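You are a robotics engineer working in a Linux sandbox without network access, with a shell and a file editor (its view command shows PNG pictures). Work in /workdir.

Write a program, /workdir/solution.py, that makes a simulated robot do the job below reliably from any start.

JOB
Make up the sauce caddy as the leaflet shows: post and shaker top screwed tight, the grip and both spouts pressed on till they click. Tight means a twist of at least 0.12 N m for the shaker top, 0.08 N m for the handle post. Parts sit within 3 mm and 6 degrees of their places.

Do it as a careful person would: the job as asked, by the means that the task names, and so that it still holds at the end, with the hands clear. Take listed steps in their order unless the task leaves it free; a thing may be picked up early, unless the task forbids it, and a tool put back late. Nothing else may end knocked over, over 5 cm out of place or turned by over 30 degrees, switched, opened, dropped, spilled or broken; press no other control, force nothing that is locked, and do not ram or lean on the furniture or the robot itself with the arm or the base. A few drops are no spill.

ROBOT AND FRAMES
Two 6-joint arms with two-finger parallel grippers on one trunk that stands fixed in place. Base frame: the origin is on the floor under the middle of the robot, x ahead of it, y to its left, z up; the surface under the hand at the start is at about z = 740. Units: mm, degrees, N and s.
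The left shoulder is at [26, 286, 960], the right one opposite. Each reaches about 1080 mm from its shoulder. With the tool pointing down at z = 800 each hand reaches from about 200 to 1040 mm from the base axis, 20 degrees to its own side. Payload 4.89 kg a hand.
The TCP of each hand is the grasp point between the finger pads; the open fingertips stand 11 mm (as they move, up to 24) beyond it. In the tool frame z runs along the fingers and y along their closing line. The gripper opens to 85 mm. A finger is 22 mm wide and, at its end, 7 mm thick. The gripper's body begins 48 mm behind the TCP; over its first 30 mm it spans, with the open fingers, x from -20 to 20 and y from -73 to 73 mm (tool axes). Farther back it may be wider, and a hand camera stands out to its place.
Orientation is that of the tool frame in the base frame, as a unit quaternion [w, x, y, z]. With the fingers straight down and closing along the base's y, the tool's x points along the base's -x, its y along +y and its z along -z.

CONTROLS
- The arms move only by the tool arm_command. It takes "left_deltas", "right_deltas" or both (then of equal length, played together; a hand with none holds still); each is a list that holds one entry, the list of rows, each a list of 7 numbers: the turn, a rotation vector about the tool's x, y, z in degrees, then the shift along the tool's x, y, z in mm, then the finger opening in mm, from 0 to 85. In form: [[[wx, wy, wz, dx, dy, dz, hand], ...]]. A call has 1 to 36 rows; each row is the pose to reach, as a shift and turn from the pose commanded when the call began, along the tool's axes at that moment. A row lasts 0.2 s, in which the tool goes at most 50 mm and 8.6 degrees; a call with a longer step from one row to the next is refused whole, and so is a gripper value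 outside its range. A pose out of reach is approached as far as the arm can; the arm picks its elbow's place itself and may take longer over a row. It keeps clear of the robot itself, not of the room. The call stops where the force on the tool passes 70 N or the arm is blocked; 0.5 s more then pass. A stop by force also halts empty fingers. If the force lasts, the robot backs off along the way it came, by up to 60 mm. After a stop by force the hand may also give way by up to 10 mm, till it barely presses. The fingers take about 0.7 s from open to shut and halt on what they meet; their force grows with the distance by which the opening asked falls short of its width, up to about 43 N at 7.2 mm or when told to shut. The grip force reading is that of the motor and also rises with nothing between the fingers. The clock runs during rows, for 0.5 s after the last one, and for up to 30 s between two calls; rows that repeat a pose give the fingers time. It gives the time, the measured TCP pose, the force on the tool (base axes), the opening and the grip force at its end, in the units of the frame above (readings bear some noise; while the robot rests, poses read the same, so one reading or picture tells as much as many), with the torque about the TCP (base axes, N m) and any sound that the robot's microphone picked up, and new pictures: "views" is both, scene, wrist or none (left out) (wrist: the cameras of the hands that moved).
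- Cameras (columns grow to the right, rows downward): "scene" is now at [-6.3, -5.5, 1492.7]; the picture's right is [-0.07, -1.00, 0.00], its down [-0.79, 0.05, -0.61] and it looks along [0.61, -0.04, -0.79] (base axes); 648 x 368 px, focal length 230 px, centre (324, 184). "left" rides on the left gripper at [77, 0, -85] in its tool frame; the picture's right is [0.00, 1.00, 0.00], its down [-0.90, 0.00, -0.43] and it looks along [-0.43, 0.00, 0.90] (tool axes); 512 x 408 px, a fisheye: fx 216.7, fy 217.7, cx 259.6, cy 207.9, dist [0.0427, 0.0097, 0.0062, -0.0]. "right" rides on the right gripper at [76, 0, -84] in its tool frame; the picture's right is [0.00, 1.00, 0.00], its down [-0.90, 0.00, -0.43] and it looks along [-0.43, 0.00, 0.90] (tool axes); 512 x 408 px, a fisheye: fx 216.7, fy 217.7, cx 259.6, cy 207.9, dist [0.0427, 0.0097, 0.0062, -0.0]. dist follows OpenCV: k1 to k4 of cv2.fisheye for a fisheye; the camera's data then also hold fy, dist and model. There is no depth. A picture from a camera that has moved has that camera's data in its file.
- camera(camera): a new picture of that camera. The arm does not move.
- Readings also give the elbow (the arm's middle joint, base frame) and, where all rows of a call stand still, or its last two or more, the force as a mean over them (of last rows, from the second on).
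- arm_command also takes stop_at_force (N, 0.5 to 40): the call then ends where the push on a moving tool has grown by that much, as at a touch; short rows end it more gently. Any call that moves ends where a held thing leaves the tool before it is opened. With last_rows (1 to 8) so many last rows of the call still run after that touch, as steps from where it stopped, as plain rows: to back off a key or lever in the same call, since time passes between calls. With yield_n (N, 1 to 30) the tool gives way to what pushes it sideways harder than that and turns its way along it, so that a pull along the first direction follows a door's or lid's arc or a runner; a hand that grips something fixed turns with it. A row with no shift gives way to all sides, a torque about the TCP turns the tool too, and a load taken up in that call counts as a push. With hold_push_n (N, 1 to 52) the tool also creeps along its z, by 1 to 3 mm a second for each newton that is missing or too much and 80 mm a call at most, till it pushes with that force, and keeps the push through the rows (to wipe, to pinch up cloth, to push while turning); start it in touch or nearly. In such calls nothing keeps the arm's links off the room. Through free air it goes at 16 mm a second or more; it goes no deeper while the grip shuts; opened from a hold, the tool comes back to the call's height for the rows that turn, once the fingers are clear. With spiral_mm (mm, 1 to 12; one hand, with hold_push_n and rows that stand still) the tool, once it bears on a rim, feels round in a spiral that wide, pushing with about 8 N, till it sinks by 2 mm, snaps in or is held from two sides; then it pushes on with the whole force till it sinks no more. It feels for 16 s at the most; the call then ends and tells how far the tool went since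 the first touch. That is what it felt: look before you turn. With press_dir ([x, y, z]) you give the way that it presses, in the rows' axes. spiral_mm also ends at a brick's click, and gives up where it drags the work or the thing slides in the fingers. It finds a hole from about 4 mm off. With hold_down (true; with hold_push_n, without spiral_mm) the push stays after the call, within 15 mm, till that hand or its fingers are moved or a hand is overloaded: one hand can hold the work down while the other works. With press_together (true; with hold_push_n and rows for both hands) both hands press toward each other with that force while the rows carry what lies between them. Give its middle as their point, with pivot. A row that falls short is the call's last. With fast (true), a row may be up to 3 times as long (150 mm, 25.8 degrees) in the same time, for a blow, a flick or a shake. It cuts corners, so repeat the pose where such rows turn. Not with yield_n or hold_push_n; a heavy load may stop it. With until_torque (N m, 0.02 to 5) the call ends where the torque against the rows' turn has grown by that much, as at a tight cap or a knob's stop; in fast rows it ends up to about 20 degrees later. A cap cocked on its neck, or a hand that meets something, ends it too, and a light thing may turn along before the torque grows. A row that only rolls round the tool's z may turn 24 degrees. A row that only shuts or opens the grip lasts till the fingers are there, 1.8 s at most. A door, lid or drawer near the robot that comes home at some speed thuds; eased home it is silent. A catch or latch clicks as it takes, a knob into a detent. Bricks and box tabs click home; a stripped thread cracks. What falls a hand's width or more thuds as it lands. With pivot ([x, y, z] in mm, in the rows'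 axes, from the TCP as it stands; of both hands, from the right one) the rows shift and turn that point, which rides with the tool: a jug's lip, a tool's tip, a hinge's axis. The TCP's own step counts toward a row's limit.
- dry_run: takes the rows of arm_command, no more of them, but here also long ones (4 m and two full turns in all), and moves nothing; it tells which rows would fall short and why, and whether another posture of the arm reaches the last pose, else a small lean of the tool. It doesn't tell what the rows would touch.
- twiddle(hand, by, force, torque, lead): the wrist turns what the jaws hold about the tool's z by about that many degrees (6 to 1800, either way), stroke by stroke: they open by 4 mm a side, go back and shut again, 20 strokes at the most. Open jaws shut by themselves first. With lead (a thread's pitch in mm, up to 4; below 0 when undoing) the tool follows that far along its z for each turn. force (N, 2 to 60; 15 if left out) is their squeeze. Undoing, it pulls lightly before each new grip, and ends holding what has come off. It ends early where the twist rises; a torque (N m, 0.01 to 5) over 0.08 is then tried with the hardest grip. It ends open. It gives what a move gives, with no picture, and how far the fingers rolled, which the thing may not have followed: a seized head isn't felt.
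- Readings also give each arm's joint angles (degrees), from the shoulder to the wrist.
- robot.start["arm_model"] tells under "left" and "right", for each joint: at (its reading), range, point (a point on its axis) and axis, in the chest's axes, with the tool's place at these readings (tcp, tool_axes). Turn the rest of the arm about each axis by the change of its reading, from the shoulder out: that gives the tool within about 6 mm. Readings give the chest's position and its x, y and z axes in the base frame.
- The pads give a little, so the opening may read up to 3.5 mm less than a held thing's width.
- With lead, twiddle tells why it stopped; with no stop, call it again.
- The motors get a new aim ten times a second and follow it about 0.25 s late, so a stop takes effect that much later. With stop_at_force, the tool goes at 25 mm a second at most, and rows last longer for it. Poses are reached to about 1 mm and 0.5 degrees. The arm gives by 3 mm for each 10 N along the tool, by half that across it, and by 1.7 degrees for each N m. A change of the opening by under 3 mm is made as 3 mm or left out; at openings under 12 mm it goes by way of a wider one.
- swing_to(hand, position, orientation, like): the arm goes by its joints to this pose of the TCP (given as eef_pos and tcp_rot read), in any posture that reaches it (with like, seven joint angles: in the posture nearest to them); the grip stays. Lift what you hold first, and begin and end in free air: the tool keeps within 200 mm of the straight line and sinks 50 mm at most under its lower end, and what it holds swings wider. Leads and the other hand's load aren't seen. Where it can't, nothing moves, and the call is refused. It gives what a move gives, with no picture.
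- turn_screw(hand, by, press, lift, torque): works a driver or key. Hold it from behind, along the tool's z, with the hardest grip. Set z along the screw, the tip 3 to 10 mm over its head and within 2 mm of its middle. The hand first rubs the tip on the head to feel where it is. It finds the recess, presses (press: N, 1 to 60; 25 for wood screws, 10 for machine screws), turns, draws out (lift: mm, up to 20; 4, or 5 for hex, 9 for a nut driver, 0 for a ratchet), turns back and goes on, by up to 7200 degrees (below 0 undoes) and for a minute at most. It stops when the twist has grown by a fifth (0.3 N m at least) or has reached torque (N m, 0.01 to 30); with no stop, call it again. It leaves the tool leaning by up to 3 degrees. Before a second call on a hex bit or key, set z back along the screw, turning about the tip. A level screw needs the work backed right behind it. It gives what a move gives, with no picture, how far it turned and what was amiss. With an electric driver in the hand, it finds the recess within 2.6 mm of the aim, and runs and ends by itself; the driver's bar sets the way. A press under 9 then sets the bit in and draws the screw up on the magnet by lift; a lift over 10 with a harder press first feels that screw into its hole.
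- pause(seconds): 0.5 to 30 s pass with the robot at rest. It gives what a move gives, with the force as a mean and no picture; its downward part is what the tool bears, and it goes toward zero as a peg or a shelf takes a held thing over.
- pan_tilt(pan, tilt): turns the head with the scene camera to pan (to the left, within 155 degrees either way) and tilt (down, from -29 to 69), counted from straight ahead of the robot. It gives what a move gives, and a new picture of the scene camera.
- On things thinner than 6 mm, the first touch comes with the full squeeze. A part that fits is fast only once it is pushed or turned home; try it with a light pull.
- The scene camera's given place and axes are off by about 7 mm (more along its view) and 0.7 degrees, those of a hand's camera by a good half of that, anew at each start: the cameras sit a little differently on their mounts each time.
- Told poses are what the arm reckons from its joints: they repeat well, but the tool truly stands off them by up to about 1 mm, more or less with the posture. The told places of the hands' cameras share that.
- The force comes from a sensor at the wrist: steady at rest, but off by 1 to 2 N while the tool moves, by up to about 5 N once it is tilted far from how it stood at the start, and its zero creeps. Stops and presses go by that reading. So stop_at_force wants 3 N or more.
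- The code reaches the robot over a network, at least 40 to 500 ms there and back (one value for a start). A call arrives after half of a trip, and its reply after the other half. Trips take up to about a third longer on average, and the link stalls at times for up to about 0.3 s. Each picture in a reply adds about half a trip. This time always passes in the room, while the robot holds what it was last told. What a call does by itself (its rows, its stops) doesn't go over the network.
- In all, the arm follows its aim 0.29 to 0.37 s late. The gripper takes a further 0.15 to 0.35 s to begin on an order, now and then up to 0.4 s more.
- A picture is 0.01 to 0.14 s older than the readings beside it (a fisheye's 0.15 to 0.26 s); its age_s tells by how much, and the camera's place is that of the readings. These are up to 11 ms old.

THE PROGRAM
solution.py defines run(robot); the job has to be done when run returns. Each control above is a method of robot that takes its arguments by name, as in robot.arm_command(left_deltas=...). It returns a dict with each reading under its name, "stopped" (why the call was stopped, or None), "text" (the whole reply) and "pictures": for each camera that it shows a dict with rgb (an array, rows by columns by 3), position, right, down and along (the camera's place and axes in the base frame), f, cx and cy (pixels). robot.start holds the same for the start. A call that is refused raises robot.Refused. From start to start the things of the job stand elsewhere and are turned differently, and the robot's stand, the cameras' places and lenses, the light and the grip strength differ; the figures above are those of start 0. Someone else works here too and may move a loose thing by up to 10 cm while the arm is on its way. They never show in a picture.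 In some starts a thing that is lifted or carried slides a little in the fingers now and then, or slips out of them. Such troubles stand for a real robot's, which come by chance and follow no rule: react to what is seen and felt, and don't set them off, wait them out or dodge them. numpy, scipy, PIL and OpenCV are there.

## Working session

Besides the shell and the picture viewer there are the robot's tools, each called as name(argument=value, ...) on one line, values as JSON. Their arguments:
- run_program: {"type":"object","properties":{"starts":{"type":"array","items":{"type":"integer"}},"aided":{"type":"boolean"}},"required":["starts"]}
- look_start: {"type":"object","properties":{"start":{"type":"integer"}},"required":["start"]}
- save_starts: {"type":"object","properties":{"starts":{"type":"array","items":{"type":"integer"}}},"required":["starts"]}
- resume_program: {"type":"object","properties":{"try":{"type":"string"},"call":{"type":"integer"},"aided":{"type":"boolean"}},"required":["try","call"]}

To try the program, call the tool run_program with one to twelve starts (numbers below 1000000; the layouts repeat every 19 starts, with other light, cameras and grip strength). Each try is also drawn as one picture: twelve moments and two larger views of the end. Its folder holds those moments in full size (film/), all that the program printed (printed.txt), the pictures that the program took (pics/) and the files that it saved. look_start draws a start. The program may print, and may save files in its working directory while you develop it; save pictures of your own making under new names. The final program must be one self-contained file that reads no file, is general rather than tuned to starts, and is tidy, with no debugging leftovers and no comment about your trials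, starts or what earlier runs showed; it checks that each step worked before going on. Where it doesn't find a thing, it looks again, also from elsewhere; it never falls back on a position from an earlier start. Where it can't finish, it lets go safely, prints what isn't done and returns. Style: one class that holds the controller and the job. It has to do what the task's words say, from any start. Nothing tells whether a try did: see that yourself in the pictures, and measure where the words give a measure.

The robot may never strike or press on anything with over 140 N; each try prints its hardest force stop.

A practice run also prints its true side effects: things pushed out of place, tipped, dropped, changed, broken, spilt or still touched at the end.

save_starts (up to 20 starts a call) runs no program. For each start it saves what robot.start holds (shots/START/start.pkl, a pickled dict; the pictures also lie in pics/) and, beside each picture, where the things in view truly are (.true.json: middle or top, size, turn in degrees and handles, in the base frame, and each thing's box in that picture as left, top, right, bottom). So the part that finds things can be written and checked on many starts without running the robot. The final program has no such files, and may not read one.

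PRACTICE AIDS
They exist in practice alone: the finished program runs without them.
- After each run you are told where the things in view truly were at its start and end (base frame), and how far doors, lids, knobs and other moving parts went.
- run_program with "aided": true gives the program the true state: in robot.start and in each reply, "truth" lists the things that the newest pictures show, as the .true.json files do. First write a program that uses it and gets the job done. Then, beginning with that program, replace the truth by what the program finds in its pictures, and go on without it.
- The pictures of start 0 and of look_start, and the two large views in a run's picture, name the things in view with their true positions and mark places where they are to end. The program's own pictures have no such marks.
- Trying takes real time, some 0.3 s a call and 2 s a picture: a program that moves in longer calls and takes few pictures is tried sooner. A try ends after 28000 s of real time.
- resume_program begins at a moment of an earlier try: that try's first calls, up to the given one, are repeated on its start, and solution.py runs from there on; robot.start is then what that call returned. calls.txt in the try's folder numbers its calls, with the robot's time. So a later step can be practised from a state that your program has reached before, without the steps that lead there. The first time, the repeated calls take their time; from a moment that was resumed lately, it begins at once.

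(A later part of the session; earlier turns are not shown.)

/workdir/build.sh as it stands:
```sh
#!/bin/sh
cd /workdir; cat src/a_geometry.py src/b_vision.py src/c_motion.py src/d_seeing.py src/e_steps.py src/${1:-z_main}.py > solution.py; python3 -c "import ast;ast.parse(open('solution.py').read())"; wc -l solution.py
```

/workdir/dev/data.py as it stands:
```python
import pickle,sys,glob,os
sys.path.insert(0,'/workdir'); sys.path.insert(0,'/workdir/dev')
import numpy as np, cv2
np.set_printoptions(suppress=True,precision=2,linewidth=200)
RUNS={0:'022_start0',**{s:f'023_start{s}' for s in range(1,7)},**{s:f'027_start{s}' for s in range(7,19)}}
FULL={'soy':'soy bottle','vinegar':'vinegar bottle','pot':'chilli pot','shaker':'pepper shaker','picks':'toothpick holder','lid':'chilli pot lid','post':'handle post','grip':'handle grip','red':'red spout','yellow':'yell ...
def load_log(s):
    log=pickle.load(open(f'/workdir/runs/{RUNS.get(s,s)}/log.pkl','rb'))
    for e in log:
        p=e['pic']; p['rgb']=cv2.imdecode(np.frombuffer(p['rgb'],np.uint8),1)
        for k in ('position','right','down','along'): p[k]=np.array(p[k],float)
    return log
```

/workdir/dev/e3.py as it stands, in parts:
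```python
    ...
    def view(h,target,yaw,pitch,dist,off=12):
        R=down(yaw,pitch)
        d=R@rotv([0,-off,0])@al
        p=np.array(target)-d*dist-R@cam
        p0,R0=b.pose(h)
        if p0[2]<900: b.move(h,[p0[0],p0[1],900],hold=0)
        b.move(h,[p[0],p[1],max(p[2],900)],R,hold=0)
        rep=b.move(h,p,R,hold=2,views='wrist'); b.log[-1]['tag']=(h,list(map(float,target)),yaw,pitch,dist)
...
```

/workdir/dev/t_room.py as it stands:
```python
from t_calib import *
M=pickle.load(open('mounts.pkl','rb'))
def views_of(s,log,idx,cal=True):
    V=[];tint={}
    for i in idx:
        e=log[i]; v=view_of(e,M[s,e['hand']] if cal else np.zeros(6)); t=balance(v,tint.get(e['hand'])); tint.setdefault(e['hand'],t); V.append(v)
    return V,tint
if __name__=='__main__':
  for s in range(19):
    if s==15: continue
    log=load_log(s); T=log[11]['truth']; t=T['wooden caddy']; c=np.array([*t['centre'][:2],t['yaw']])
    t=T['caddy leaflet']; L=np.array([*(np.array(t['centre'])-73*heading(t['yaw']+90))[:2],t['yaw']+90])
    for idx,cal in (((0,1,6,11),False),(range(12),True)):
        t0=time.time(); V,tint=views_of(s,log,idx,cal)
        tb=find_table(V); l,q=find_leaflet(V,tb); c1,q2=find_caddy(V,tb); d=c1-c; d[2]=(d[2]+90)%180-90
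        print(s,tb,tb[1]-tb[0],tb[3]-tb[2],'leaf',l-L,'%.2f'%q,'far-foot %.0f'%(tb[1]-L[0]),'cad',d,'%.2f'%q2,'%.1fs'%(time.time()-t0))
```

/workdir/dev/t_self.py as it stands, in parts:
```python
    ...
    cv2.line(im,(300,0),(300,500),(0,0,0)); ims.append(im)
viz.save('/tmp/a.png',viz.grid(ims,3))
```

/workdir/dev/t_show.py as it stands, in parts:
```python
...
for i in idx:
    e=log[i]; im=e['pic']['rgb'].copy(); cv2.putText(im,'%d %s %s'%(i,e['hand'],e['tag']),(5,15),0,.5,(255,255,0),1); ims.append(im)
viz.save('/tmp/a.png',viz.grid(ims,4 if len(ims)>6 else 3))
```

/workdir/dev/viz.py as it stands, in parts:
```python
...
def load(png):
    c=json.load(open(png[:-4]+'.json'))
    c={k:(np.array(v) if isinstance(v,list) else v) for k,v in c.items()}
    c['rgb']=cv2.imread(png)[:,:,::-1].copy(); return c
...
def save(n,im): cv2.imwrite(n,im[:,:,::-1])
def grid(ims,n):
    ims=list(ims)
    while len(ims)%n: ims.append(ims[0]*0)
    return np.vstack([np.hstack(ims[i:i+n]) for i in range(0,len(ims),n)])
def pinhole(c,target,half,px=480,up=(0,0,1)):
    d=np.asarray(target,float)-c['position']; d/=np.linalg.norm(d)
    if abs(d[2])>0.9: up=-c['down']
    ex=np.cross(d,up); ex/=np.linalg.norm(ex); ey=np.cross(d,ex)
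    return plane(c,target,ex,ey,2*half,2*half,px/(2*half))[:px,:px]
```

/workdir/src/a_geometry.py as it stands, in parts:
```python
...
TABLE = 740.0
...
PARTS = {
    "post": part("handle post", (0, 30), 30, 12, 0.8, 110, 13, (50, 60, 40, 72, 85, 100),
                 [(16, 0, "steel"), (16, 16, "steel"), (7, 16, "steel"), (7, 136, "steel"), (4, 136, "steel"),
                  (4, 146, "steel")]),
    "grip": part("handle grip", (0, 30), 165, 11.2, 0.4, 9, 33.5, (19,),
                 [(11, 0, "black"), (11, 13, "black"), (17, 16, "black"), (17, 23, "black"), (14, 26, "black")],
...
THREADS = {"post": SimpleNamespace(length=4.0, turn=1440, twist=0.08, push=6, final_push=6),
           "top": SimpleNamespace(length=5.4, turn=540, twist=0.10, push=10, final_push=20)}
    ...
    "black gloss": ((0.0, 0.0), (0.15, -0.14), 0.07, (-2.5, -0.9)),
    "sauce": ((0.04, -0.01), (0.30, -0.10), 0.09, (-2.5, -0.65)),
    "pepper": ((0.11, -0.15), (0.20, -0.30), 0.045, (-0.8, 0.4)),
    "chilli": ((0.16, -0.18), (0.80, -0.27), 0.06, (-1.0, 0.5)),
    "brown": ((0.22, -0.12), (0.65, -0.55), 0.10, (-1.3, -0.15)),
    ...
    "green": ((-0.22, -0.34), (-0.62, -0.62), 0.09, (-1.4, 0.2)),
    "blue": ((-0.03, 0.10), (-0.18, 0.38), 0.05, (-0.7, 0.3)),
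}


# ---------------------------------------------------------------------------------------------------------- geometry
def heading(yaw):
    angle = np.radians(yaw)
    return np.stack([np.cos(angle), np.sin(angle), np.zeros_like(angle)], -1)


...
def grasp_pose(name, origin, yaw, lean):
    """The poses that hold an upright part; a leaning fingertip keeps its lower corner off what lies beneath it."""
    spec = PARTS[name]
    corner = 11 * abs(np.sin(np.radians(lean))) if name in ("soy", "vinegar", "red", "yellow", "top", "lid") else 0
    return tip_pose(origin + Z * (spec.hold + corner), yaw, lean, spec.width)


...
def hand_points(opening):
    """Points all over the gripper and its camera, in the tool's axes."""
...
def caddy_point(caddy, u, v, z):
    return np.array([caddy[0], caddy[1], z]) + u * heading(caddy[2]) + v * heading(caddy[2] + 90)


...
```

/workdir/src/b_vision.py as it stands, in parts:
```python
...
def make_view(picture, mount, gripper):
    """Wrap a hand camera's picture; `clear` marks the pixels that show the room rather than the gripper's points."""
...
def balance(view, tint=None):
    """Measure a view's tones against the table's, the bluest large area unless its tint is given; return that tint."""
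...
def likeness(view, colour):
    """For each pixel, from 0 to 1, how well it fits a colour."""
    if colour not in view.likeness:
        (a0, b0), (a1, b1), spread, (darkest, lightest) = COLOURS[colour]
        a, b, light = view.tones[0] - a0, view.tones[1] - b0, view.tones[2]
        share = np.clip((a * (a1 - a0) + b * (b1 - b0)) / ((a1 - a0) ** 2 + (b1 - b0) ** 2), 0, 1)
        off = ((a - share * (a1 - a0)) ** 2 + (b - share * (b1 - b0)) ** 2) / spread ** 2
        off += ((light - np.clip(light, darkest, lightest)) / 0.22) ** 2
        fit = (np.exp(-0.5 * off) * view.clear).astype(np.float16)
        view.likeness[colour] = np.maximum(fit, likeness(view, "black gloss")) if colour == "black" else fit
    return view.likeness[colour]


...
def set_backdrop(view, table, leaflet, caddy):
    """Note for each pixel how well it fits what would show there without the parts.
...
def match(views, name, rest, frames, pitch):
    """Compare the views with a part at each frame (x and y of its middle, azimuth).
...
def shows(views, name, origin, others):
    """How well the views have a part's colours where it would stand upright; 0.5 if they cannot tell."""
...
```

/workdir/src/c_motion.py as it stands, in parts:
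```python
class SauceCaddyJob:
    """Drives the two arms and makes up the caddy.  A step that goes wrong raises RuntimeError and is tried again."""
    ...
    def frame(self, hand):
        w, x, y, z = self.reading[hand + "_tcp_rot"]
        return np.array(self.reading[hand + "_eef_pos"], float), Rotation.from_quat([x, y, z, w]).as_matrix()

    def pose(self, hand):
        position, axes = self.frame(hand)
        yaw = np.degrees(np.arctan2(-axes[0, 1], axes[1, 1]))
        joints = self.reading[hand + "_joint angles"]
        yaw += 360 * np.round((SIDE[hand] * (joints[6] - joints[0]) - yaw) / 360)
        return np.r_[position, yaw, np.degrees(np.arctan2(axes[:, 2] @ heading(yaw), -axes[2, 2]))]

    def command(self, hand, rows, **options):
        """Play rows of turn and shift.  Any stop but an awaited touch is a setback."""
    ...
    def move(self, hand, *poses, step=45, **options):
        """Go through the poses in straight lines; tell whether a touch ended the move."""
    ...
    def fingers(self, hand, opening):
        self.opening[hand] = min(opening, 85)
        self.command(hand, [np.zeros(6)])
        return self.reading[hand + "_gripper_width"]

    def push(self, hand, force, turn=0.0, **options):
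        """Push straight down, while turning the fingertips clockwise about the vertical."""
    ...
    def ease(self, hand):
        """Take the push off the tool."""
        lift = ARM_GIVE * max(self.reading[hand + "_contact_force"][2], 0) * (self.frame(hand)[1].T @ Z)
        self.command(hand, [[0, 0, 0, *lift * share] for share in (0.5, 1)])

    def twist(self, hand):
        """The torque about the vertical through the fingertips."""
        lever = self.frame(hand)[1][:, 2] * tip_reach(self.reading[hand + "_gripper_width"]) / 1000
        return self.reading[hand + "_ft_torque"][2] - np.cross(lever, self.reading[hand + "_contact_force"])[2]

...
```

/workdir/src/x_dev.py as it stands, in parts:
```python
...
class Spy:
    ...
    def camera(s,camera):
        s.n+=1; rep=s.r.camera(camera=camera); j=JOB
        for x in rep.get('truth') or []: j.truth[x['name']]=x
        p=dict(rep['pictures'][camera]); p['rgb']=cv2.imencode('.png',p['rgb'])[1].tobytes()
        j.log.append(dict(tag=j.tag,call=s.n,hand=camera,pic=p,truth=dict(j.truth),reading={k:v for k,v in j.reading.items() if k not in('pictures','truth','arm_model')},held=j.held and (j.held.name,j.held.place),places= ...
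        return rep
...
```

```bash
cd /workdir && sed -n 390,408p runs/029_start7/calls.txt | cut -c1-220; cat dev/e12.py dev/e13.py | head -60
```

```text
390 734.2 s arm_command
391 735.4 s arm_command
392 739.2 s arm_command
393 739.3 s camera
394 740.9 s arm_command
395 743.0 s arm_command
396 744.8 s arm_command
397 746.0 s arm_command
398 748.0 s arm_command
399 752.9 s arm_command
400 754.9 s arm_command
401 757.0 s arm_command
402 760.8 s arm_command
403 762.0 s arm_command
404 763.4 s arm_command
405 767.4 s arm_command
406 769.8 s arm_command
407 773.6 s arm_command
408 774.8 s arm_command
def run(robot):
    j=Job(robot); h='left'; j.opening[h]=45
    j.note(robot.camera(camera='scene'))
    def turn(by,op,step=8,lift=0,still=0,**kw):
        p,R=j.frame(h); down=R.T@[0,0,-1]; n=max(1,int(np.ceil(abs(by)/step)))
        rows=[[*(down*by*(i+1)/n),*(-down*lift),op] for i in range(n)]
        rows+=rows[-1:]*still
        if 'hold_push_n' in kw: kw['press_dir']=[float(v) for v in down]
        return j.send(h,rows,pivot=[0,0,float(tip_reach(35))],**kw)
    def rep(tag):
        l=j.now; p,R=j.frame(h); F=np.array(l[h+'_contact_force']); T=np.array(l[h+'_ft_torque']); arm=R[:,2]*tip_reach(35)/1000
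        j.note(robot.camera(camera='scene')); t=j.truth['shaker top']; s=j.truth['pepper shaker']
        print(tag,'yaw %.1f tip %s w %.1f'%(j.pose(h)[3],p+arm*1000,l[h+'_gripper_width']),F,'Tz %.3f axis %.3f'%(T[2],(T-np.cross(arm,F))[2]),'top',t['yaw'],t['tilt'],'shaker',s['yaw'],'rel',(t['yaw']-s['yaw'])%360,j.truth['wooden caddy']['centre'][:2],l.get('heard',''),(l['stopped'] or '')[:20])
    rep('start')
    c=np.array([501.,-10.8,818.6])
    def regrip():
        f=j.now[h+'_contact_force'][2]
        turn(0,0,lift=0.41*f); j.fingers(h,45)
        j.move(h,*[j.hold_pose(c,y,20,35) for y in np.arange(j.pose(h)[3]+7.5,60,7.5)],j.hold_pose(c,60,20,35),turn=8.4)
        j.fingers(h,0)
    j.fingers(h,0)
    for off in (0,2,3.5,5,6.5):
        p,R=j.frame(h)
        j.send(h,[[0,0,0,*(R.T@[0,off*k/3,0]),0] for k in (1,2,3)])
        turn(0,0,still=5,hold_push_n=12); rep('off %.1f'%off)
        for k in range(2): turn(40,0,hold_push_n=12); rep('   turn')
        p,R=j.frame(h); j.send(h,[[0,0,0,*(R.T@[0,-off*k/3,0]),0] for k in (1,2,3)])
        regrip()
def run(robot):
    j=Job(robot); h='left'; j.opening[h]=45
    def rep(tag):
        l=j.now; p,R=j.frame(h); F=np.array(l[h+'_contact_force']); T=np.array(l[h+'_ft_torque'])
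        j.note(robot.camera(camera='left')); t=j.truth['shaker top']; s=j.truth['pepper shaker']
        print(tag,'yaw %.1f'%(j.pose(h)[3]),F,'Tz %.3f'%(T[2]),'top',t['centre'],t['yaw'],t['tilt'],'shaker',s['yaw'],'rel',(t['yaw']-s['yaw'])%360,l.get('heard',''),(l['stopped'] or '')[:20])
    j.fingers(h,0)
    c=np.array([430.,-60,930])
    j.move(h,j.pose(h)+UP*140,j.hold_pose(c+[0,0,30],0,20,35),j.hold_pose(c,-90,20,35)); rep('out')
    t=np.array(j.truth['shaker top']['centre']); b=t-[0,0,9+63-36]
    g=j.hold_pose(b+[0,9,-5],90,60,36); back=g.copy(); back[:3]-=tool_axes(g)[:,2]*60
    j.move('right',[430,-300,1020,90,0],back,opening=60); j.show('right','back')
    j.move('right',g,step=5,stop_at_force=6); j.fingers('right',0); j.show('right','shut')
    j.fingers(h,50); rep('handed'); t=np.array(j.truth['shaker top']['centre'])
    j.move(h,j.hold_pose(t-[0,0,7],-70,0,35),step=10); j.fingers(h,0); rep('start')
    for k in range(12):
        j.send(h,[[0,0,-2,0,0,0,0],[0,0,-4,0,0,0,0]]); rep('-4')
    for k in range(24):
        j.send(h,[[0,0,2,0,0,0,0],[0,0,4,0,0,0,0]]); rep('+4')
```

```bash
cd /workdir && cat > src/x_exp.py <<'E'

np.set_printoptions(suppress=True,precision=2,linewidth=200)
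def run(robot):
    j=SauceCaddyJob(robot); h='left'; name='top'; spec=PARTS[name]; thread=THREADS[name]
    j.opening[h]=45
    centre=np.array([435.,-39.8,TABLE+73.6]); first=-25; lean=20; turned=0
    def rep(tag,truth=False):
        l=j.reading; p,R=j.frame(h); F=np.array(l[h+'_contact_force']); T=np.array(l[h+'_ft_torque']); s=''
        if truth:
            tr={x['name']:x for x in robot.camera(camera='left')['truth']}
            s='top %s shaker %s rel %s'%(tr['shaker top']['yaw'],tr['pepper shaker']['yaw'],(-62-tr['shaker top']['yaw']+tr['pepper shaker']['yaw'])%360) if 'shaker top' in tr and 'pepper shaker' in tr else str(list(tr))
        print('%-7s yaw %6.1f z %.1f'%(tag,j.pose(h)[3],p[2]),'Ft',F@R,'Tt',T@R,'est1 %.3f est2 %.3f'%(j.twist(h),-(T@R)[2]/np.cos(np.radians(lean))),s,(l['stopped'] or '')[:30])
    def poses_at(yaws): return grasp_pose(name, centre + Z * thread.length * max(0, 1 - turned / thread.turn), yaws, lean)
    for k,(sweep,force) in enumerate([(115,10)]*4+[(100,10),(60,20),(60,20),(60,20),(60,26),(60,26)]):
        print('stroke',k)
        rep('open'); j.fingers(h,0); rep('shut')
        j.push(h,force); rep('push')
        for part in range(2):
            j.push(h,force,sweep/2); rep('turned',part==1)
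        turned+=sweep
        j.command(h,[np.zeros(6)]*3); rep('still')
        j.ease(h); rep('eased'); j.fingers(h,45); rep('open')
        j.move(h,*poses_at(np.linspace(first-sweep,first,int(np.ceil(sweep/7.5))+1)[1:]))
E
./build.sh x_exp
```

```text
1342 solution.py
```

resume_program(try="runs/029_start7", call=400, aided=true)

```text
start 7: the program ran to its end; ended at 910 s after 90 calls; force stops 0; side effects: none; picture: runs/030_start7/film.png
truly, at the start (base frame, mm): wooden caddy middle [436.0, -67.0, 761.0], turned -175.0 degrees; soy bottle middle [594.0, -106.0, 794.0], turned -130.0 degrees; vinegar bottle middle [576.0, -188.0, 799.0], turned 141.0 degrees; chilli pot middle [367.0, 91.0, 766.0], turned -116.0 degrees; pepper shaker middle [470.0, 53.0, 776.0], turned -147.0 degrees; toothpick holder middle [559.0, 173.0, 776.0], turned 58.0 degrees; chilli pot lid middle [380.0, -424.0, 754.0], turned -93.0 degrees; handle post middle [426.0, -318.0, 751.0], turned 177.0 degrees; handle grip middle [367.0, -214.0, 753.0], turned 0.0 degrees; red spout middle [501.0, -229.0, 756.0], turned -167.0 degrees; yellow spout middle [441.0, 176.0, 756.0], turned -117.0 degrees; shaker top middle [588.0, 8.0, 749.0], turned -30.0 degrees; caddy leaflet middle [716.0, -55.0, 883.0], turned -90.0 degrees; clay lid middle [545.0, -563.0, 754.0], turned -90.0 degrees; tea strainer middle [545.0, -650.0, 765.0], turned -90.0 degrees; clay cup middle [545.0, -736.0, 765.0], turned -90.0 degrees
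truly, at the end (base frame, mm): wooden caddy middle [437.0, -68.0, 761.0], turned -175.0 degrees; soy bottle middle [509.0, -92.0, 804.0], turned 139.0 degrees; vinegar bottle middle [373.0, -105.0, 809.0], turned 50.0 degrees; chilli pot middle [503.0, -32.0, 776.0], turned 32.0 degrees; pepper shaker middle [435.0, -39.0, 786.0], turned 61.0 degrees; toothpick holder middle [366.0, -45.0, 786.0], turned -76.0 degrees; chilli pot lid middle [380.0, -424.0, 754.0], turned -93.0 degrees; handle post middle [440.0, -98.0, 843.0], turned -132.0 degrees; handle grip middle [440.0, -98.0, 918.0], turned -90.0 degrees; red spout middle [509.0, -92.0, 865.0], turned 102.0 degrees; yellow spout middle [373.0, -105.0, 875.0], turned 155.0 degrees; shaker top middle [435.0, -39.0, 823.0], turned 178.0 degrees; caddy leaflet middle [716.0, -55.0, 883.0], turned -90.0 degrees; clay lid middle [545.0, -563.0, 754.0], turned -90.0 degrees; tea strainer middle [545.0, -650.0, 765.0], turned -90.0 degrees; tea tray middle [360.0, -705.0, 747.0], turned 0.0 degrees
truly, parts that move: door lever turns from 0 (shut) to 40 (open) degrees: -0 at the start, -0 to -0 on the way, -0 at the end
  
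stroke 7
open    yaw  -25.2 z 841.1 Ft [-0.05  1.55  1.93] Tt [0.24 0.02 0.04] est1 -0.132 est2 -0.044  
shut    yaw  -25.2 z 841.3 Ft [-0.26  1.46  1.47] Tt [0.22 0.05 0.02] est1 -0.102 est2 -0.018  
push    yaw  -25.4 z 839.1 Ft [ -3.94   3.24 -19.46] Tt [ 0.14 -0.06  0.05] est1 -0.126 est2 -0.058  
turned  yaw  -54.7 z 837.1 Ft [ -2.25   1.85 -17.53] Tt [ 0.17 -0.07 -0.11] est1 0.025 est2 0.113  
turned  yaw  -84.9 z 836.3 Ft [ -2.96  -1.79 -18.84] Tt [ 0.19 -0.22 -0.11] est1 0.054 est2 0.120 top -72.0 shaker 171.0 rel 181.0 
still   yaw  -85.2 z 836.3 Ft [ -3.53  -1.81 -18.53] Tt [ 0.19 -0.24  0.03] est1 -0.076 est2 -0.028  
eased   yaw  -85.1 z 836.5 Ft [-0.42  1.92 -2.1 ] Tt [ 0.06 -0.25  0.05] est1 -0.086 est2 -0.057  
open    yaw  -85.1 z 834.7 Ft [1.15 1.6  0.61] Tt [ 0.27 -0.15  0.04] est1 -0.142 est2 -0.047  
stroke 8
open    yaw  -25.1 z 841.1 Ft [-0.06  0.96  1.73] Tt [0.17 0.02 0.03] est1 -0.097 est2 -0.034  
shut    yaw  -25.2 z 841.4 Ft [-0.42  1.09  1.54] Tt [0.18 0.03 0.03] est1 -0.099 est2 -0.031  
push    yaw  -24.9 z 837.6 Ft [ -6.68   5.23 -20.13] Tt [ 0.04 -0.05  0.03] est1 -0.083 est2 -0.027  
turned  yaw  -54.7 z 832.5 Ft [ -6.4    2.04 -24.22] Tt [ 0.18 -0.09 -0.12] est1 0.033 est2 0.129  
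turned  yaw  -84.7 z 832.4 Ft [ -6.65  -1.97 -25.31] Tt [ 0.16 -0.21 -0.15] est1 0.096 est2 0.156 top -122.0 shaker 121.0 rel 181.0 
still   yaw  -85.1 z 832.4 Ft [ -7.31  -1.8  -25.81] Tt [ 0.2  -0.18  0.02] est1 -0.075 est2 -0.021  
eased   yaw  -85.0 z 832.8 Ft [-0.33  2.42 -1.38] Tt [ 0.01 -0.26  0.06] est1 -0.080 est2 -0.063  
open    yaw  -85.0 z 831.9 Ft [0.97 1.27 0.9 ] Tt [ 0.2  -0.11  0.03] est1 -0.109 est2 -0.033  
stroke 9
open    yaw  -25.4 z 840.5 Ft [-0.39  1.33  1.63] Tt [0.21 0.07 0.04] est1 -0.120 est2 -0.043  
shut    yaw  -25.4 z 840.7 Ft [-0.39  1.33  0.98] Tt [0.24 0.03 0.04] est1 -0.131 est2 -0.042  
push    yaw  -25.1 z 836.7 Ft [ -6.96   6.17 -20.46] Tt [ 0.05 -0.08  0.02] est1 -0.091 est2 -0.025  
turned  yaw  -55.0 z 833.1 Ft [ -6.82   1.52 -22.02] Tt [ 0.18 -0.06 -0.05] est1 -0.033 est2 0.052  
turned  yaw  -84.7 z 833.0 Ft [ -5.56  -2.33 -26.77] Tt [ 0.21 -0.19 -0.13] est1 0.068 est2 0.139 top 178.0 shaker 61.0 rel 181.0 
still   yaw  -85.0 z 833.0 Ft [ -5.75  -2.15 -26.38] Tt [ 0.27 -0.23  0.01] est1 -0.093 est2 -0.015  
eased   yaw  -85.0 z 833.3 Ft [-1.16  2.04 -1.4 ] Tt [ 0.08 -0.3   0.07] est1 -0.107 est2 -0.075  
open    yaw  -85.1 z 831.4 Ft [1.19 1.5  0.4 ] Tt [ 0.24 -0.16  0.03] est1 -0.121 est2 -0.033
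```

```bash
cd /workdir && head -64 runs/030_start7/printed.txt
```

```text
stroke 0
open    yaw  -25.3 z 846.4 Ft [0.18 0.89 1.21] Tt [ 0.14 -0.02  0.01] est1 -0.067 est2 -0.015  
shut    yaw  -25.3 z 846.3 Ft [-0.02  0.98  0.54] Tt [0.16 0.02 0.02] est1 -0.078 est2 -0.019  
push    yaw  -25.3 z 846.1 Ft [ -2.24   2.41 -10.36] Tt [ 0.17 -0.03  0.02] est1 -0.099 est2 -0.024  
turned  yaw  -82.4 z 845.7 Ft [-1.92 -0.58 -8.57] Tt [ 0.24 -0.15 -0.01] est1 -0.065 est2 0.016  
turned  yaw -139.8 z 845.1 Ft [-3.18 -2.26 -9.48] Tt [-0.04 -0.19 -0.01] est1 0.038 est2 0.006 top 169.0 shaker -15.0 rel 114.0 
still   yaw -140.0 z 845.1 Ft [-3.24 -1.76 -9.56] Tt [-0.05 -0.14  0.02] est1 0.014 est2 -0.018  
eased   yaw -140.0 z 845.2 Ft [ 1.07 -0.27 -1.14] Tt [-0.17 -0.11  0.05] est1 0.012 est2 -0.056  
open    yaw -140.0 z 845.4 Ft [ 0.79 -0.39 -1.03] Tt [-0.04 -0.14  0.02] est1 0.003 est2 -0.016  
stroke 1
open    yaw  -25.0 z 845.2 Ft [-0.34  1.28  1.51] Tt [0.2  0.04 0.04] est1 -0.120 est2 -0.047  
shut    yaw  -25.1 z 845.1 Ft [-0.52  1.58  1.57] Tt [0.23 0.06 0.04] est1 -0.133 est2 -0.045  
push    yaw  -25.0 z 844.7 Ft [-3.59  2.38 -8.38] Tt [ 0.24 -0.05  0.02] est1 -0.120 est2 -0.017  
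turned  yaw  -82.4 z 844.4 Ft [-1.62 -0.26 -9.1 ] Tt [ 0.26 -0.28  0.  ] est1 -0.088 est2 -0.004  
turned  yaw -139.9 z 843.8 Ft [ -3.26  -3.42 -10.38] Tt [-0.01 -0.27 -0.  ] est1 0.037 est2 0.004 top 54.0 shaker -21.0 rel 223.0 
still   yaw -140.1 z 843.8 Ft [ -3.31  -2.78 -10.48] Tt [ 0.03 -0.26  0.01] est1 0.002 est2 -0.015  
eased   yaw -140.0 z 844.3 Ft [ 0.76 -0.81 -1.02] Tt [-0.07 -0.13  0.03] est1 0.007 est2 -0.029  
open    yaw -140.1 z 844.2 Ft [ 0.75 -0.53 -1.12] Tt [-0.05 -0.13  0.01] est1 0.014 est2 -0.009  
stroke 2
open    yaw  -24.8 z 844.7 Ft [-1.13  1.21  1.69] Tt [0.17 0.17 0.04] est1 -0.109 est2 -0.047  
shut    yaw  -24.8 z 844.8 Ft [-1.27  1.52  1.21] Tt [0.21 0.16 0.04] est1 -0.122 est2 -0.042  
push    yaw  -24.7 z 844.5 Ft [-4.05  2.01 -8.75] Tt [ 0.2  -0.03  0.  ] est1 -0.087 est2 -0.000  
turned  yaw  -82.7 z 843.5 Ft [ -1.2   -0.65 -10.86] Tt [ 0.31 -0.15 -0.02] est1 -0.085 est2 0.016  
turned  yaw -140.0 z 842.9 Ft [ -1.57  -3.51 -10.53] Tt [ 0.04 -0.2  -0.02] est1 0.037 est2 0.019 top -62.0 shaker -22.0 rel 338.0 
still   yaw -140.1 z 842.9 Ft [ -1.88  -3.49 -10.52] Tt [-0.03 -0.2   0.  ] est1 0.037 est2 -0.004  
eased   yaw -140.1 z 843.0 Ft [ 0.04 -0.98 -1.06] Tt [-0.06 -0.14  0.03] est1 0.008 est2 -0.027  
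open    yaw -140.0 z 843.1 Ft [ 0.26 -0.37 -1.26] Tt [-0.02 -0.06  0.03] est1 -0.017 est2 -0.031  
stroke 3
open    yaw  -24.9 z 843.5 Ft [-0.68  1.45  1.63] Tt [0.2  0.11 0.02] est1 -0.101 est2 -0.021  
shut    yaw  -24.9 z 843.6 Ft [-0.99  1.94  1.1 ] Tt [0.22 0.15 0.02] est1 -0.116 est2 -0.025  
push    yaw  -24.8 z 843.5 Ft [-2.85  2.68 -9.63] Tt [0.21 0.06 0.01] est1 -0.102 est2 -0.008  
turned  yaw  -82.4 z 842.7 Ft [ -0.49   0.47 -11.36] Tt [ 0.34 -0.23 -0.03] est1 -0.094 est2 0.034  
turned  yaw -139.6 z 842.3 Ft [ -1.2   -1.27 -11.39] Tt [ 0.02 -0.19  0.01] est1 -0.000 est2 -0.008 top -176.0 shaker -23.0 rel 91.0 
still   yaw -139.7 z 842.3 Ft [ -1.15  -0.93 -10.56] Tt [-0.01 -0.17  0.02] est1 -0.003 est2 -0.018  
eased   yaw -139.7 z 842.4 Ft [ 1.27 -0.03 -1.86] Tt [-0.05 -0.09  0.02] est1 0.001 est2 -0.023  
open    yaw -140.2 z 842.4 Ft [ 1.11 -0.14 -1.05] Tt [ 0.03 -0.16  0.01] est1 -0.019 est2 -0.015  
stroke 4
open    yaw  -24.8 z 841.6 Ft [-0.52  0.87  1.26] Tt [0.16 0.08 0.03] est1 -0.086 est2 -0.030  
shut    yaw  -24.8 z 841.6 Ft [-0.51  0.82  1.04] Tt [0.16 0.07 0.03] est1 -0.087 est2 -0.029  
push    yaw  -24.9 z 841.4 Ft [-2.19  2.28 -9.54] Tt [0.15 0.05 0.03] est1 -0.098 est2 -0.031  
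turned  yaw  -74.8 z 841.1 Ft [-2.63 -0.16 -8.94] Tt [ 0.32 -0.12 -0.01] est1 -0.099 est2 0.012  
turned  yaw -124.5 z 840.5 Ft [ -2.07  -5.07 -12.1 ] Tt [ 0.06 -0.25 -0.13] est1 0.141 est2 0.137 top 86.0 shaker -42.0 rel 170.0 
still   yaw -124.8 z 840.5 Ft [ -2.51  -4.94 -12.04] Tt [ 0.05 -0.24 -0.05] est1 0.070 est2 0.052  
eased   yaw -124.9 z 840.8 Ft [ 1.67 -0.54 -0.72] Tt [-0.06 -0.2   0.02] est1 0.005 est2 -0.025  
open    yaw -124.9 z 840.7 Ft [ 1.1 -0.3 -0.3] Tt [-0.01 -0.17  0.02] est1 -0.008 est2 -0.018  
stroke 5
open    yaw  -25.0 z 841.7 Ft [-0.41  1.22  1.74] Tt [0.2  0.07 0.03] est1 -0.099 est2 -0.027  
shut    yaw  -25.0 z 841.6 Ft [-0.61  1.31  1.07] Tt [0.19 0.05 0.03] est1 -0.100 est2 -0.030  
push    yaw  -24.9 z 840.9 Ft [ -5.26   3.25 -19.28] Tt [ 0.14 -0.1   0.02] est1 -0.096 est2 -0.025  
turned  yaw  -54.6 z 839.1 Ft [ -4.32   1.12 -17.18] Tt [ 0.15 -0.1  -0.05] est1 -0.009 est2 0.058  
turned  yaw  -84.6 z 836.0 Ft [ -4.06  -2.34 -18.23] Tt [ 0.18 -0.23 -0.15] est1 0.099 est2 0.162 top 38.0 shaker -79.0 rel 181.0 
still   yaw  -84.9 z 835.9 Ft [ -4.06  -2.13 -18.44] Tt [ 0.25 -0.26 -0.01] est1 -0.063 est2 0.007  
eased   yaw  -85.0 z 836.2 Ft [-1.03  2.57 -1.54] Tt [ 0.12 -0.31  0.04] est1 -0.101 est2 -0.044  
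open    yaw  -85.0 z 835.1 Ft [0.74 1.46 0.35] Tt [ 0.23 -0.1   0.02] est1 -0.111 est2 -0.025  
stroke 6
open    yaw  -25.0 z 841.3 Ft [-0.26  0.61  1.69] Tt [0.1  0.06 0.02] est1 -0.055 est2 -0.020  
shut    yaw  -25.0 z 841.4 Ft [-0.37  0.83  1.41] Tt [0.16 0.04 0.01] est1 -0.067 est2 -0.005  
push    yaw  -24.8 z 840.2 Ft [ -6.3    3.32 -19.22] Tt [ 0.15 -0.05  0.03] est1 -0.107 est2 -0.030  
turned  yaw  -54.6 z 839.1 Ft [ -4.33   1.36 -17.61] Tt [ 0.23 -0.13 -0.09] est1 -0.011 est2 0.091  
turned  yaw  -84.4 z 837.9 Ft [ -2.51  -3.51 -19.21] Tt [ 0.23 -0.14 -0.12] est1 0.058 est2 0.124 top -19.0 shaker -136.0 rel 181.0 
still   yaw  -84.8 z 837.8 Ft [ -2.84  -3.25 -18.68] Tt [ 0.26 -0.17 -0.03] est1 -0.034 est2 0.036  
eased   yaw  -84.7 z 838.1 Ft [-0.15  0.31 -1.45] Tt [ 0.17 -0.29  0.01] est1 -0.073 est2 -0.015  
open    yaw  -84.7 z 836.3 Ft [0.95 0.78 0.18] Tt [ 0.13 -0.11  0.04] est1 -0.086 est2 -0.040  
stroke 7
```

```bash
cd /workdir/dev && grep -n "shows\|Setback\|== survey" ../runs/029_start0/trace.txt | head -50; python3 - <<'E'
from data import *
import viz
ims=[]
for r,idx in (('029_start7',[24,25,27,28,29,30]),('029_start0',[26,27,60,61,62,65])):
    L=load_log(r)
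    for i in idx:
        e=L[i]; t=e['truth']['soy bottle']
        im=viz.pinhole(e['pic'],t['centre'],75,300); cv2.putText(im,'%d %s %s'%(i,e['hand'],e['tag']),(5,15),0,.5,(255,255,0),1); ims.append(im)
viz.save('/tmp/a.png',viz.grid(ims,6))
E
```

```text
1:== survey call 0 t 0.0 pic 0
44:    shows post 1 0.80
59:    shows grip 1 0.87
69:    shows soy 1 0.55
79:    shows vinegar 1 0.72
91:    shows red 1 0.77
105:    shows yellow 1 0.92
115:    shows pot 1 0.91
125:    shows shaker 1 0.84
135:    shows picks 1 0.64
153:    shows top 1 0.92
163:    shows lid 1 0.90
164:== survey call 382 t 680.2 pic 60
166:    shows post 10 0.79
167:    shows grip 10 0.88
168:    shows soy 10 0.28
169:    shows vinegar 10 0.75
170:    shows red 10 0.84
171:    shows yellow 10 0.92
172:    shows pot 10 0.28
173:    shows shaker 10 0.44
174:    shows picks 10 0.55
175:    shows top 10 0.91
176:    shows lid 10 0.85
179:Setback: not in sight: soy bottle, chilli pot.
181:== survey call 408 t 732.4 pic 70
183:    shows post 10 0.79
184:    shows grip 10 0.88
185:    shows vinegar 10 0.75
186:    shows red 10 0.84
187:    shows yellow 10 0.92
188:    shows shaker 10 0.46
189:    shows picks 10 0.56
190:    shows top 10 0.91
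191:    shows lid 10 0.87
194:Setback: not in sight: soy bottle, chilli pot.
196:== survey call 434 t 786.4 pic 80
198:    shows post 10 0.78
199:    shows grip 10 0.87
200:    shows vinegar 10 0.74
201:    shows red 10 0.83
202:    shows yellow 10 0.93
203:    shows shaker 10 0.46
204:    shows picks 10 0.56
205:    shows top 10 0.92
206:    shows lid 10 0.86
209:Setback: not in sight: soy bottle, chilli pot.
211:== survey call 460 t 835.0 pic 90
213:    shows post 10 0.79
214:    shows grip 10 0.87
```

View /tmp/a.png

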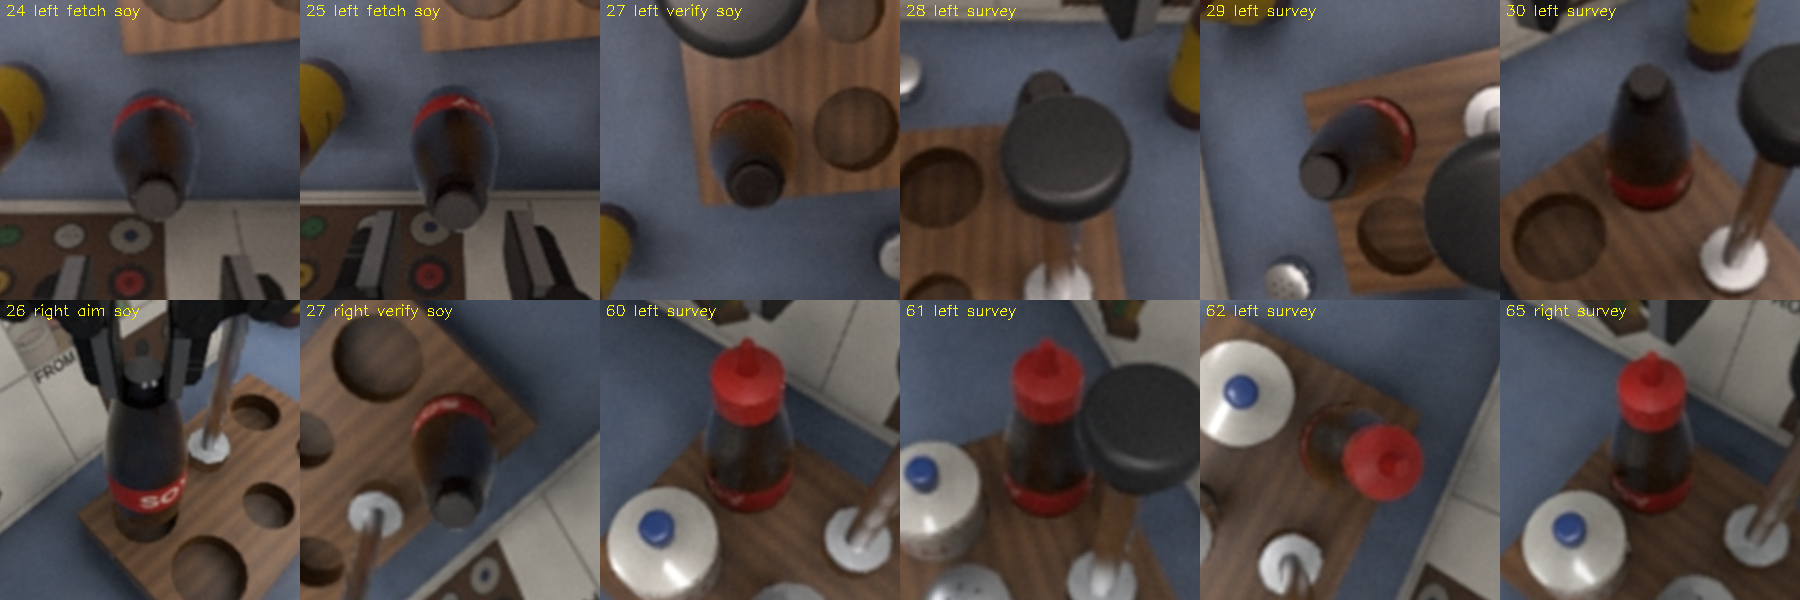

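```bash
cd /workdir/dev && cat t_aim.py; echo ------; cat t_conf.py; echo -----; cat t_parts.py
```

```text
from t_parts import *
E_={}
for s in map(int,sys.argv[1:]):
    log=load_log(s); V,tint,tb,l,c0=room(s,log); del V; out={'aim':[],'verify':[]}; rng=np.random.default_rng(s)
    for i,e in enumerate(log):
        tag=e['tag'].split()
        if tag[0] not in out: continue
        n=tag[1]; T=e['truth']; t=T['wooden caddy']; c=np.array([*t['centre'][:2],t['yaw']])
        p,R=frame(e); g=hand_points(round(min(85,e['reading'][e['hand']+'_gripper_width']))); g=g[(g[:,0]<25)&(g[:,2]>-95)]
        v=make_view(e['pic'],M[s,e['hand']],p+g@R.T)
        P={k:true_place(T[FULL[k]],k) for k in PARTS}
        v.clear&=~silhouette(v,[x for o in P.items() for x in slices(*o)],4)
        c1,_,q,k=fit_caddy([v],c+rng.normal(0,2,3),M[s,e['hand']],[(10,False),(6,True),(3,True),(2,True)])
        d=(caddy_point(c1,*PARTS[n].seat,0)-caddy_point(c,*PARTS[n].seat,0))[:2]
        out[tag[0]].append('%s %+.1f%+.1f %.2f/%d'%(n[:3],*d,q,k))
    for k in out:
        if len(out[k])>4: print(s,k[0],'|'.join(out[k]))
------
from t_parts import *
for s in map(int,sys.argv[1:]):
    log=load_log(s); V,tint,tb,l,c=room(s,log); del V; out={'confirm':[],'verify':[]}
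    for i,e in enumerate(log):
        tag=e['tag'].split()
        if tag[0] not in out: continue
        n=tag[1]; T=e['truth']; t=T['wooden caddy']; c=np.array([*t['centre'][:2],t['yaw']])
        v=view_of(e,M[s,e['hand']]); balance(v,tint[e['hand']]); set_backdrop(v,tb,l,c)
        P={k:true_place(T[FULL[k]],k) for k in PARTS}; p=P.pop(n); P.pop(PARTS[n].host,0)
        if p[1][2]<.9: P.pop('post',0); A=attitudes(n)[1:3]; g=TABLE
        else: A=attitudes(n)[:1]; g=p[0][2]
        if n!='post' and T['handle post']['tilt']>45: P.pop('post',0)
        mid=p[0]+p[1]*PARTS[n].height/2
        spots=grid(mid[0]+np.arange(-13,13,6),mid[1]+np.arange(-10,15,6),g).reshape(-1,3)
        f=find_part([v],n,spots,A,P); d=f.place[0]+f.place[1]*PARTS[n].height/2-mid
        out[tag[0]].append('%s %.1f %.2f'%(n[:3],np.linalg.norm(d[:2]),f.share)+('[%d]'%i if f.share<.4 or np.linalg.norm(d[:2])>3.5 else ''))
    for k in out: print(s,k[0],' | '.join(out[k]))
-----
from t_room import *
def true_place(t,n):
    a=heading(t['yaw'])*np.sin(np.radians(t['tilt']))+Z*np.cos(np.radians(t['tilt']))
    return np.array(t['centre'])-a*PARTS[n].height/2,a
def room(s,log):
    V,tint=views_of(s,log,range(12)); tb=find_table(V); l,q=find_leaflet(V,tb); t=log[11]['truth']['wooden caddy']; c=np.array([*t['centre'][:2],t['yaw']])
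    c=fit_caddy(V[2:5],c,M[s,'left'],[(4,True),(2,True)])[0]
    return V,tint,tb,l,c
ORDER=['soy','vinegar','pot','shaker','picks','lid','red','yellow','post','top','grip']
if __name__=='__main__':
  for s in map(int,sys.argv[1:]):
    log=load_log(s); T=log[11]['truth']; V,tint,tb,l,c=room(s,log); t0=time.time()
    for v in V: set_backdrop(v,tb,l,c)
    P={}; out=[]
    for n in ORDER:
        spots=find_spots(V,tb,c,P)
        A=attitudes(n); A=A[1:] if n=='post' else A[:1]
        f=find_part(V,n,spots,A,P); p,q=f.place,f.share; q2=find_part(V,n,spots[np.linalg.norm(spots-p[0]-p[1]*PARTS[n].height/2*[1,1,0],axis=1)>(110 if n=='post' else 50)],A,P).share if len(spots)>40 and n!='post' else 0; P[n]=p
        d=p[0]+p[1]*PARTS[n].height/2-T[FULL[n]]['centre']
        out.append('%s %.1f %.2f/%.2f%s'%(n[:3],np.linalg.norm(d[:2]),q,q2,' (%.0f/%d)'%(np.degrees(np.arccos(p[1][2])),T[FULL[n]]['tilt']) if n=='post' else ''))
    print(s,' | '.join(out),'%.0fs'%(time.time()-t0))
```

```bash
cd /workdir/dev && cat t_room.py | head -30; cat > common.py <<'E'
from data import *
import time
exec(open('/workdir/src/a_geometry.py').read()+open('/workdir/src/b_vision.py').read())
M=pickle.load(open('/workdir/dev/mounts.pkl','rb'))
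def frame(e):
    h=e['hand']; w,x,y,z=e['reading'][h+'_tcp_rot']; return np.array(e['reading'][h+'_eef_pos']),Rotation.from_quat([x,y,z,w]).as_matrix()
def view_of(e,mount):
    p,R=frame(e); g=hand_points(round(min(85,e['reading'][e['hand']+'_gripper_width']))); g=g[(g[:,0]<25)&(g[:,2]>-95)]
    v=make_view(e['pic'],mount,p+g@R.T); v.hand=e['hand']; return v
def true_place(t,n):
    a=heading(t['yaw'])*np.sin(np.radians(t['tilt']))+Z*np.cos(np.radians(t['tilt']))
    return np.array(t['centre'])-a*PARTS[n].height/2,a
def mount_of(s,log,hand): return M[s,hand] if (s,hand) in M else log[-1]['mount'][hand]
def tints(s,log):
    T={}
    for e in log[:4]:
        if e['hand'] not in T: T[e['hand']]=balance(view_of(e,mount_of(s,log,e['hand'])))
    return T
def true_caddy(e): t=e['truth']['wooden caddy']; return np.array([*t['centre'][:2],t['yaw']])
E
cat > t_shows.py <<'E'
from common import *
import collections
pres=collections.defaultdict(list); absn=collections.defaultdict(list)
for s in list(range(19))+['029_start0','029_start7']:
    try: log=load_log(s)
    except Exception: continue
    T=tints(s,log)
    for i,e in enumerate(log):
        tag=e['tag'].split()
        if tag[0]!='verify': continue
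        v=view_of(e,mount_of(s,log,e['hand'])); balance(v,T[e['hand']]); c=true_caddy(e)
        set_backdrop(v,np.array([300,900,-400,400.]),np.array([1500,0,0.]),c)
        P={k:true_place(e['truth'][FULL[k]],k) for k in PARTS}
        names=list(PARTS); k=names.index(tag[1])
        for n in names[:k+3]:
            home=caddy_point(c,*PARTS[n].seat,TABLE+PARTS[n].home)
            there=np.linalg.norm(P[n][0]-home)<4
            if n!=tag[1] and there: continue
            if not there and PARTS[n].host and names.index(PARTS[n].host)>k: continue
            r=shows([v],n,home,{o:p for o,p in P.items() if o!=n})
            (pres if there else absn)[n].append(r)
for n in PARTS: print('%-8s'%n,'present',np.sort(pres[n])[:5],'absent',np.sort(absn[n])[::-1][:6])
E
python3 t_shows.py
```

```text
from t_calib import *
M=pickle.load(open('mounts.pkl','rb'))
def views_of(s,log,idx,cal=True):
    V=[];tint={}
    for i in idx:
        e=log[i]; v=view_of(e,M[s,e['hand']] if cal else np.zeros(6)); t=balance(v,tint.get(e['hand'])); tint.setdefault(e['hand'],t); V.append(v)
    return V,tint
if __name__=='__main__':
  for s in range(19):
    if s==15: continue
    log=load_log(s); T=log[11]['truth']; t=T['wooden caddy']; c=np.array([*t['centre'][:2],t['yaw']])
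    t=T['caddy leaflet']; L=np.array([*(np.array(t['centre'])-73*heading(t['yaw']+90))[:2],t['yaw']+90])
    for idx,cal in (((0,1,6,11),False),(range(12),True)):
        t0=time.time(); V,tint=views_of(s,log,idx,cal)
        tb=find_table(V); l,q=find_leaflet(V,tb); c1,q2=find_caddy(V,tb); d=c1-c; d[2]=(d[2]+90)%180-90
        print(s,tb,tb[1]-tb[0],tb[3]-tb[2],'leaf',l-L,'%.2f'%q,'far-foot %.0f'%(tb[1]-L[0]),'cad',d,'%.2f'%q2,'%.1fs'%(time.time()-t0))Traceback (most recent call last):
  File "/workdir/dev/t_shows.py", line 7, in <module>
    T=tints(s,log)
  File "/workdir/dev/common.py", line 17, in tints
    if e['hand'] not in T: T[e['hand']]=balance(view_of(e,mount_of(s,log,e['hand'])))
                                                          ~~~~~~~~^^^^^^^^^^^^^^^^^
  File "/workdir/dev/common.py", line 13, in mount_of
    def mount_of(s,log,hand): return M[s,hand] if (s,hand) in M else log[-1]['mount'][hand]
                                                                     ~~~~~~~^^^^^^^^^
KeyError: 'mount'
```

```bash
cd /workdir/dev && sed -i 's/for s in list(range(19))+/for s in [k for k in range(19) if k!=15]+/' t_shows.py && python3 t_shows.py
```

```text
post     present [0.73 0.75 0.76 0.77 0.78] absent []
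grip     present [0.81 0.81 0.84 0.84 0.85] absent [0.49 0.45 0.33 0.31 0.3  0.29]
soy      present [0.23 0.31 0.33 0.35 0.35] absent [0.18 0.17 0.15 0.15 0.15 0.15]
vinegar  present [0.7  0.71 0.71 0.73 0.74] absent [0.64 0.51 0.4  0.4  0.4  0.39]
red      present [0.56 0.66 0.69 0.7  0.73] absent [0.5 0.5 0.5 0.5 0.5 0.5]
yellow   present [0.74 0.75 0.76 0.76 0.79] absent [0.5  0.5  0.5  0.04 0.04 0.03]
pot      present [0.75 0.76 0.79 0.79 0.81] absent [0.42 0.39 0.32 0.15 0.07 0.06]
shaker   present [0.7  0.76 0.79 0.81 0.81] absent [0.5  0.5  0.5  0.5  0.5  0.48]
picks    present [0.54 0.64 0.75 0.75 0.78] absent [0.5 0.5 0.5 0.5 0.5 0.5]
top      present [0.71 0.78 0.78 0.78 0.79] absent [0.56 0.53 0.52 0.5  0.5  0.5 ]
lid      present [0.79 0.8  0.8  0.81 0.81] absent [0.55 0.5  0.5  0.5  0.5  0.5 ]
```

```bash
cd /workdir && python3 - <<'E'
import re
p='src/a_geometry.py'; s=open(p).read()
s=s.replace('''    "sauce": ((0.04, -0.01), (0.30, -0.10), 0.09, (-2.5, -0.65)),
''','''    "sauce": ((0.04, -0.01), (0.30, -0.10), 0.09, (-2.5, -0.65)),
    "sauce over wood": ((0.15, -0.15), (0.62, -0.66), 0.09, (-2.5, -1.15)),
''')
s=s.replace('''    "blue": ((-0.03, 0.10), (-0.18, 0.38), 0.05, (-0.7, 0.3)),
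}
''','''    "blue": ((-0.03, 0.10), (-0.18, 0.38), 0.05, (-0.7, 0.3)),
}
SECOND_COLOURS = {"black": "black gloss", "sauce": "sauce over wood"}
''')
open(p,'w').write(s)
p='src/b_vision.py'; s=open(p).read()
s=s.replace('''        view.likeness[colour] = np.maximum(fit, likeness(view, "black gloss")) if colour == "black" else fit
''','''        second = SECOND_COLOURS.get(colour)
        view.likeness[colour] = np.maximum(fit, likeness(view, second)) if second else fit
''')
open(p,'w').write(s)
E
cd dev; python3 t_shows.py | grep soy
```

```text
soy      present [0.36 0.63 0.63 0.63 0.67] absent [0.41 0.39 0.38 0.37 0.35 0.31]
```

```bash
cd /workdir/dev && cat > t_shows.py <<'E'
from common import *
import collections
pres=collections.defaultdict(list); absn=collections.defaultdict(list)
def shows2(views,name,origin,others):
    shows(views,name,origin,others); m=match(views, name, (0, 0, origin[2]), origin[None] * [1, 1, 0], 3); return m.colour[0],m.share[0]
for s in [k for k in range(19) if k!=15]+['029_start0','029_start7']:
    log=load_log(s)
    T=tints(s,log)
    for i,e in enumerate(log):
        tag=e['tag'].split()
        if tag[0]!='verify': continue
        v=view_of(e,mount_of(s,log,e['hand'])); balance(v,T[e['hand']]); c=true_caddy(e)
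        t=e['truth']['caddy leaflet']; L=np.array([*(np.array(t['centre'])-73*heading(t['yaw']+90))[:2],t['yaw']+90])
        set_backdrop(v,np.array([L[0]-330,L[0]+160,L[1]-360,L[1]+360.]),L,c)
        P={k:true_place(e['truth'][FULL[k]],k) for k in PARTS}
        names=list(PARTS); k=names.index(tag[1])
        for n in names[:k+3]:
            home=caddy_point(c,*PARTS[n].seat,TABLE+PARTS[n].home)
            there=np.linalg.norm(P[n][0]-home)<4
            if n!=tag[1] and there: continue
            if not there and PARTS[n].host and names.index(PARTS[n].host)>k: continue
            r=shows2([v],n,home,{o:p for o,p in P.items() if o!=n})
            (pres if there else absn)[n].append(r)
for j in (0,1):
  for n in PARTS: print('%-8s'%n,'present',np.sort([r[j] for r in pres[n]])[:5],'absent',np.sort([r[j] for r in absn[n]])[::-1][:6])
E
python3 t_shows.py
```

```text
post     present [0.73 0.75 0.76 0.77 0.78] absent []
grip     present [0.81 0.81 0.84 0.84 0.85] absent [0.49 0.45 0.33 0.31 0.3  0.29]
soy      present [0.36 0.63 0.63 0.63 0.67] absent [0.41 0.39 0.38 0.37 0.35 0.31]
vinegar  present [0.7  0.71 0.71 0.73 0.74] absent [0.64 0.51 0.4  0.4  0.4  0.39]
red      present [0.56 0.66 0.69 0.7  0.73] absent [0.5 0.5 0.5 0.5 0.5 0.5]
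yellow   present [0.74 0.75 0.76 0.76 0.79] absent [0.5  0.5  0.5  0.04 0.04 0.03]
pot      present [0.75 0.76 0.79 0.79 0.81] absent [0.42 0.39 0.32 0.15 0.07 0.06]
shaker   present [0.7  0.76 0.79 0.81 0.81] absent [0.5  0.5  0.5  0.5  0.5  0.48]
picks    present [0.54 0.64 0.75 0.75 0.78] absent [0.5 0.5 0.5 0.5 0.5 0.5]
top      present [0.71 0.78 0.78 0.78 0.79] absent [0.56 0.53 0.52 0.5  0.5  0.5 ]
lid      present [0.79 0.8  0.8  0.81 0.81] absent [0.55 0.5  0.5  0.5  0.5  0.5 ]
post     present [0.52 0.6  0.61 0.62 0.62] absent []
grip     present [0.65 0.73 0.79 0.81 0.82] absent [0.6  0.58 0.58 0.56 0.47 0.45]
soy      present [-0.13  0.28  0.28  0.33  0.35] absent [-0.4  -0.4  -0.41 -0.41 -0.45 -0.48]
vinegar  present [0.54 0.57 0.62 0.64 0.64] absent [-0.15 -0.2  -0.22 -0.27 -0.34 -0.36]
red      present [0.53 0.61 0.63 0.64 0.68] absent [0. 0. 0. 0. 0. 0.]
yellow   present [0.63 0.63 0.68 0.68 0.71] absent [ 0.    0.    0.   -0.   -0.05 -0.09]
pot      present [0.52 0.53 0.54 0.56 0.57] absent [-0.36 -0.45 -0.51 -0.71 -0.71 -0.74]
shaker   present [0.23 0.28 0.31 0.32 0.33] absent [ 0.    0.    0.    0.    0.   -0.03]
picks    present [0.46 0.59 0.72 0.73 0.76] absent [0. 0. 0. 0. 0. 0.]
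top      present [0.58 0.65 0.67 0.7  0.7 ] absent [0.22 0.13 0.07 0.   0.   0.  ]
lid      present [0.68 0.71 0.71 0.74 0.74] absent [0.23 0.18 0.16 0.15 0.15 0.15]
```

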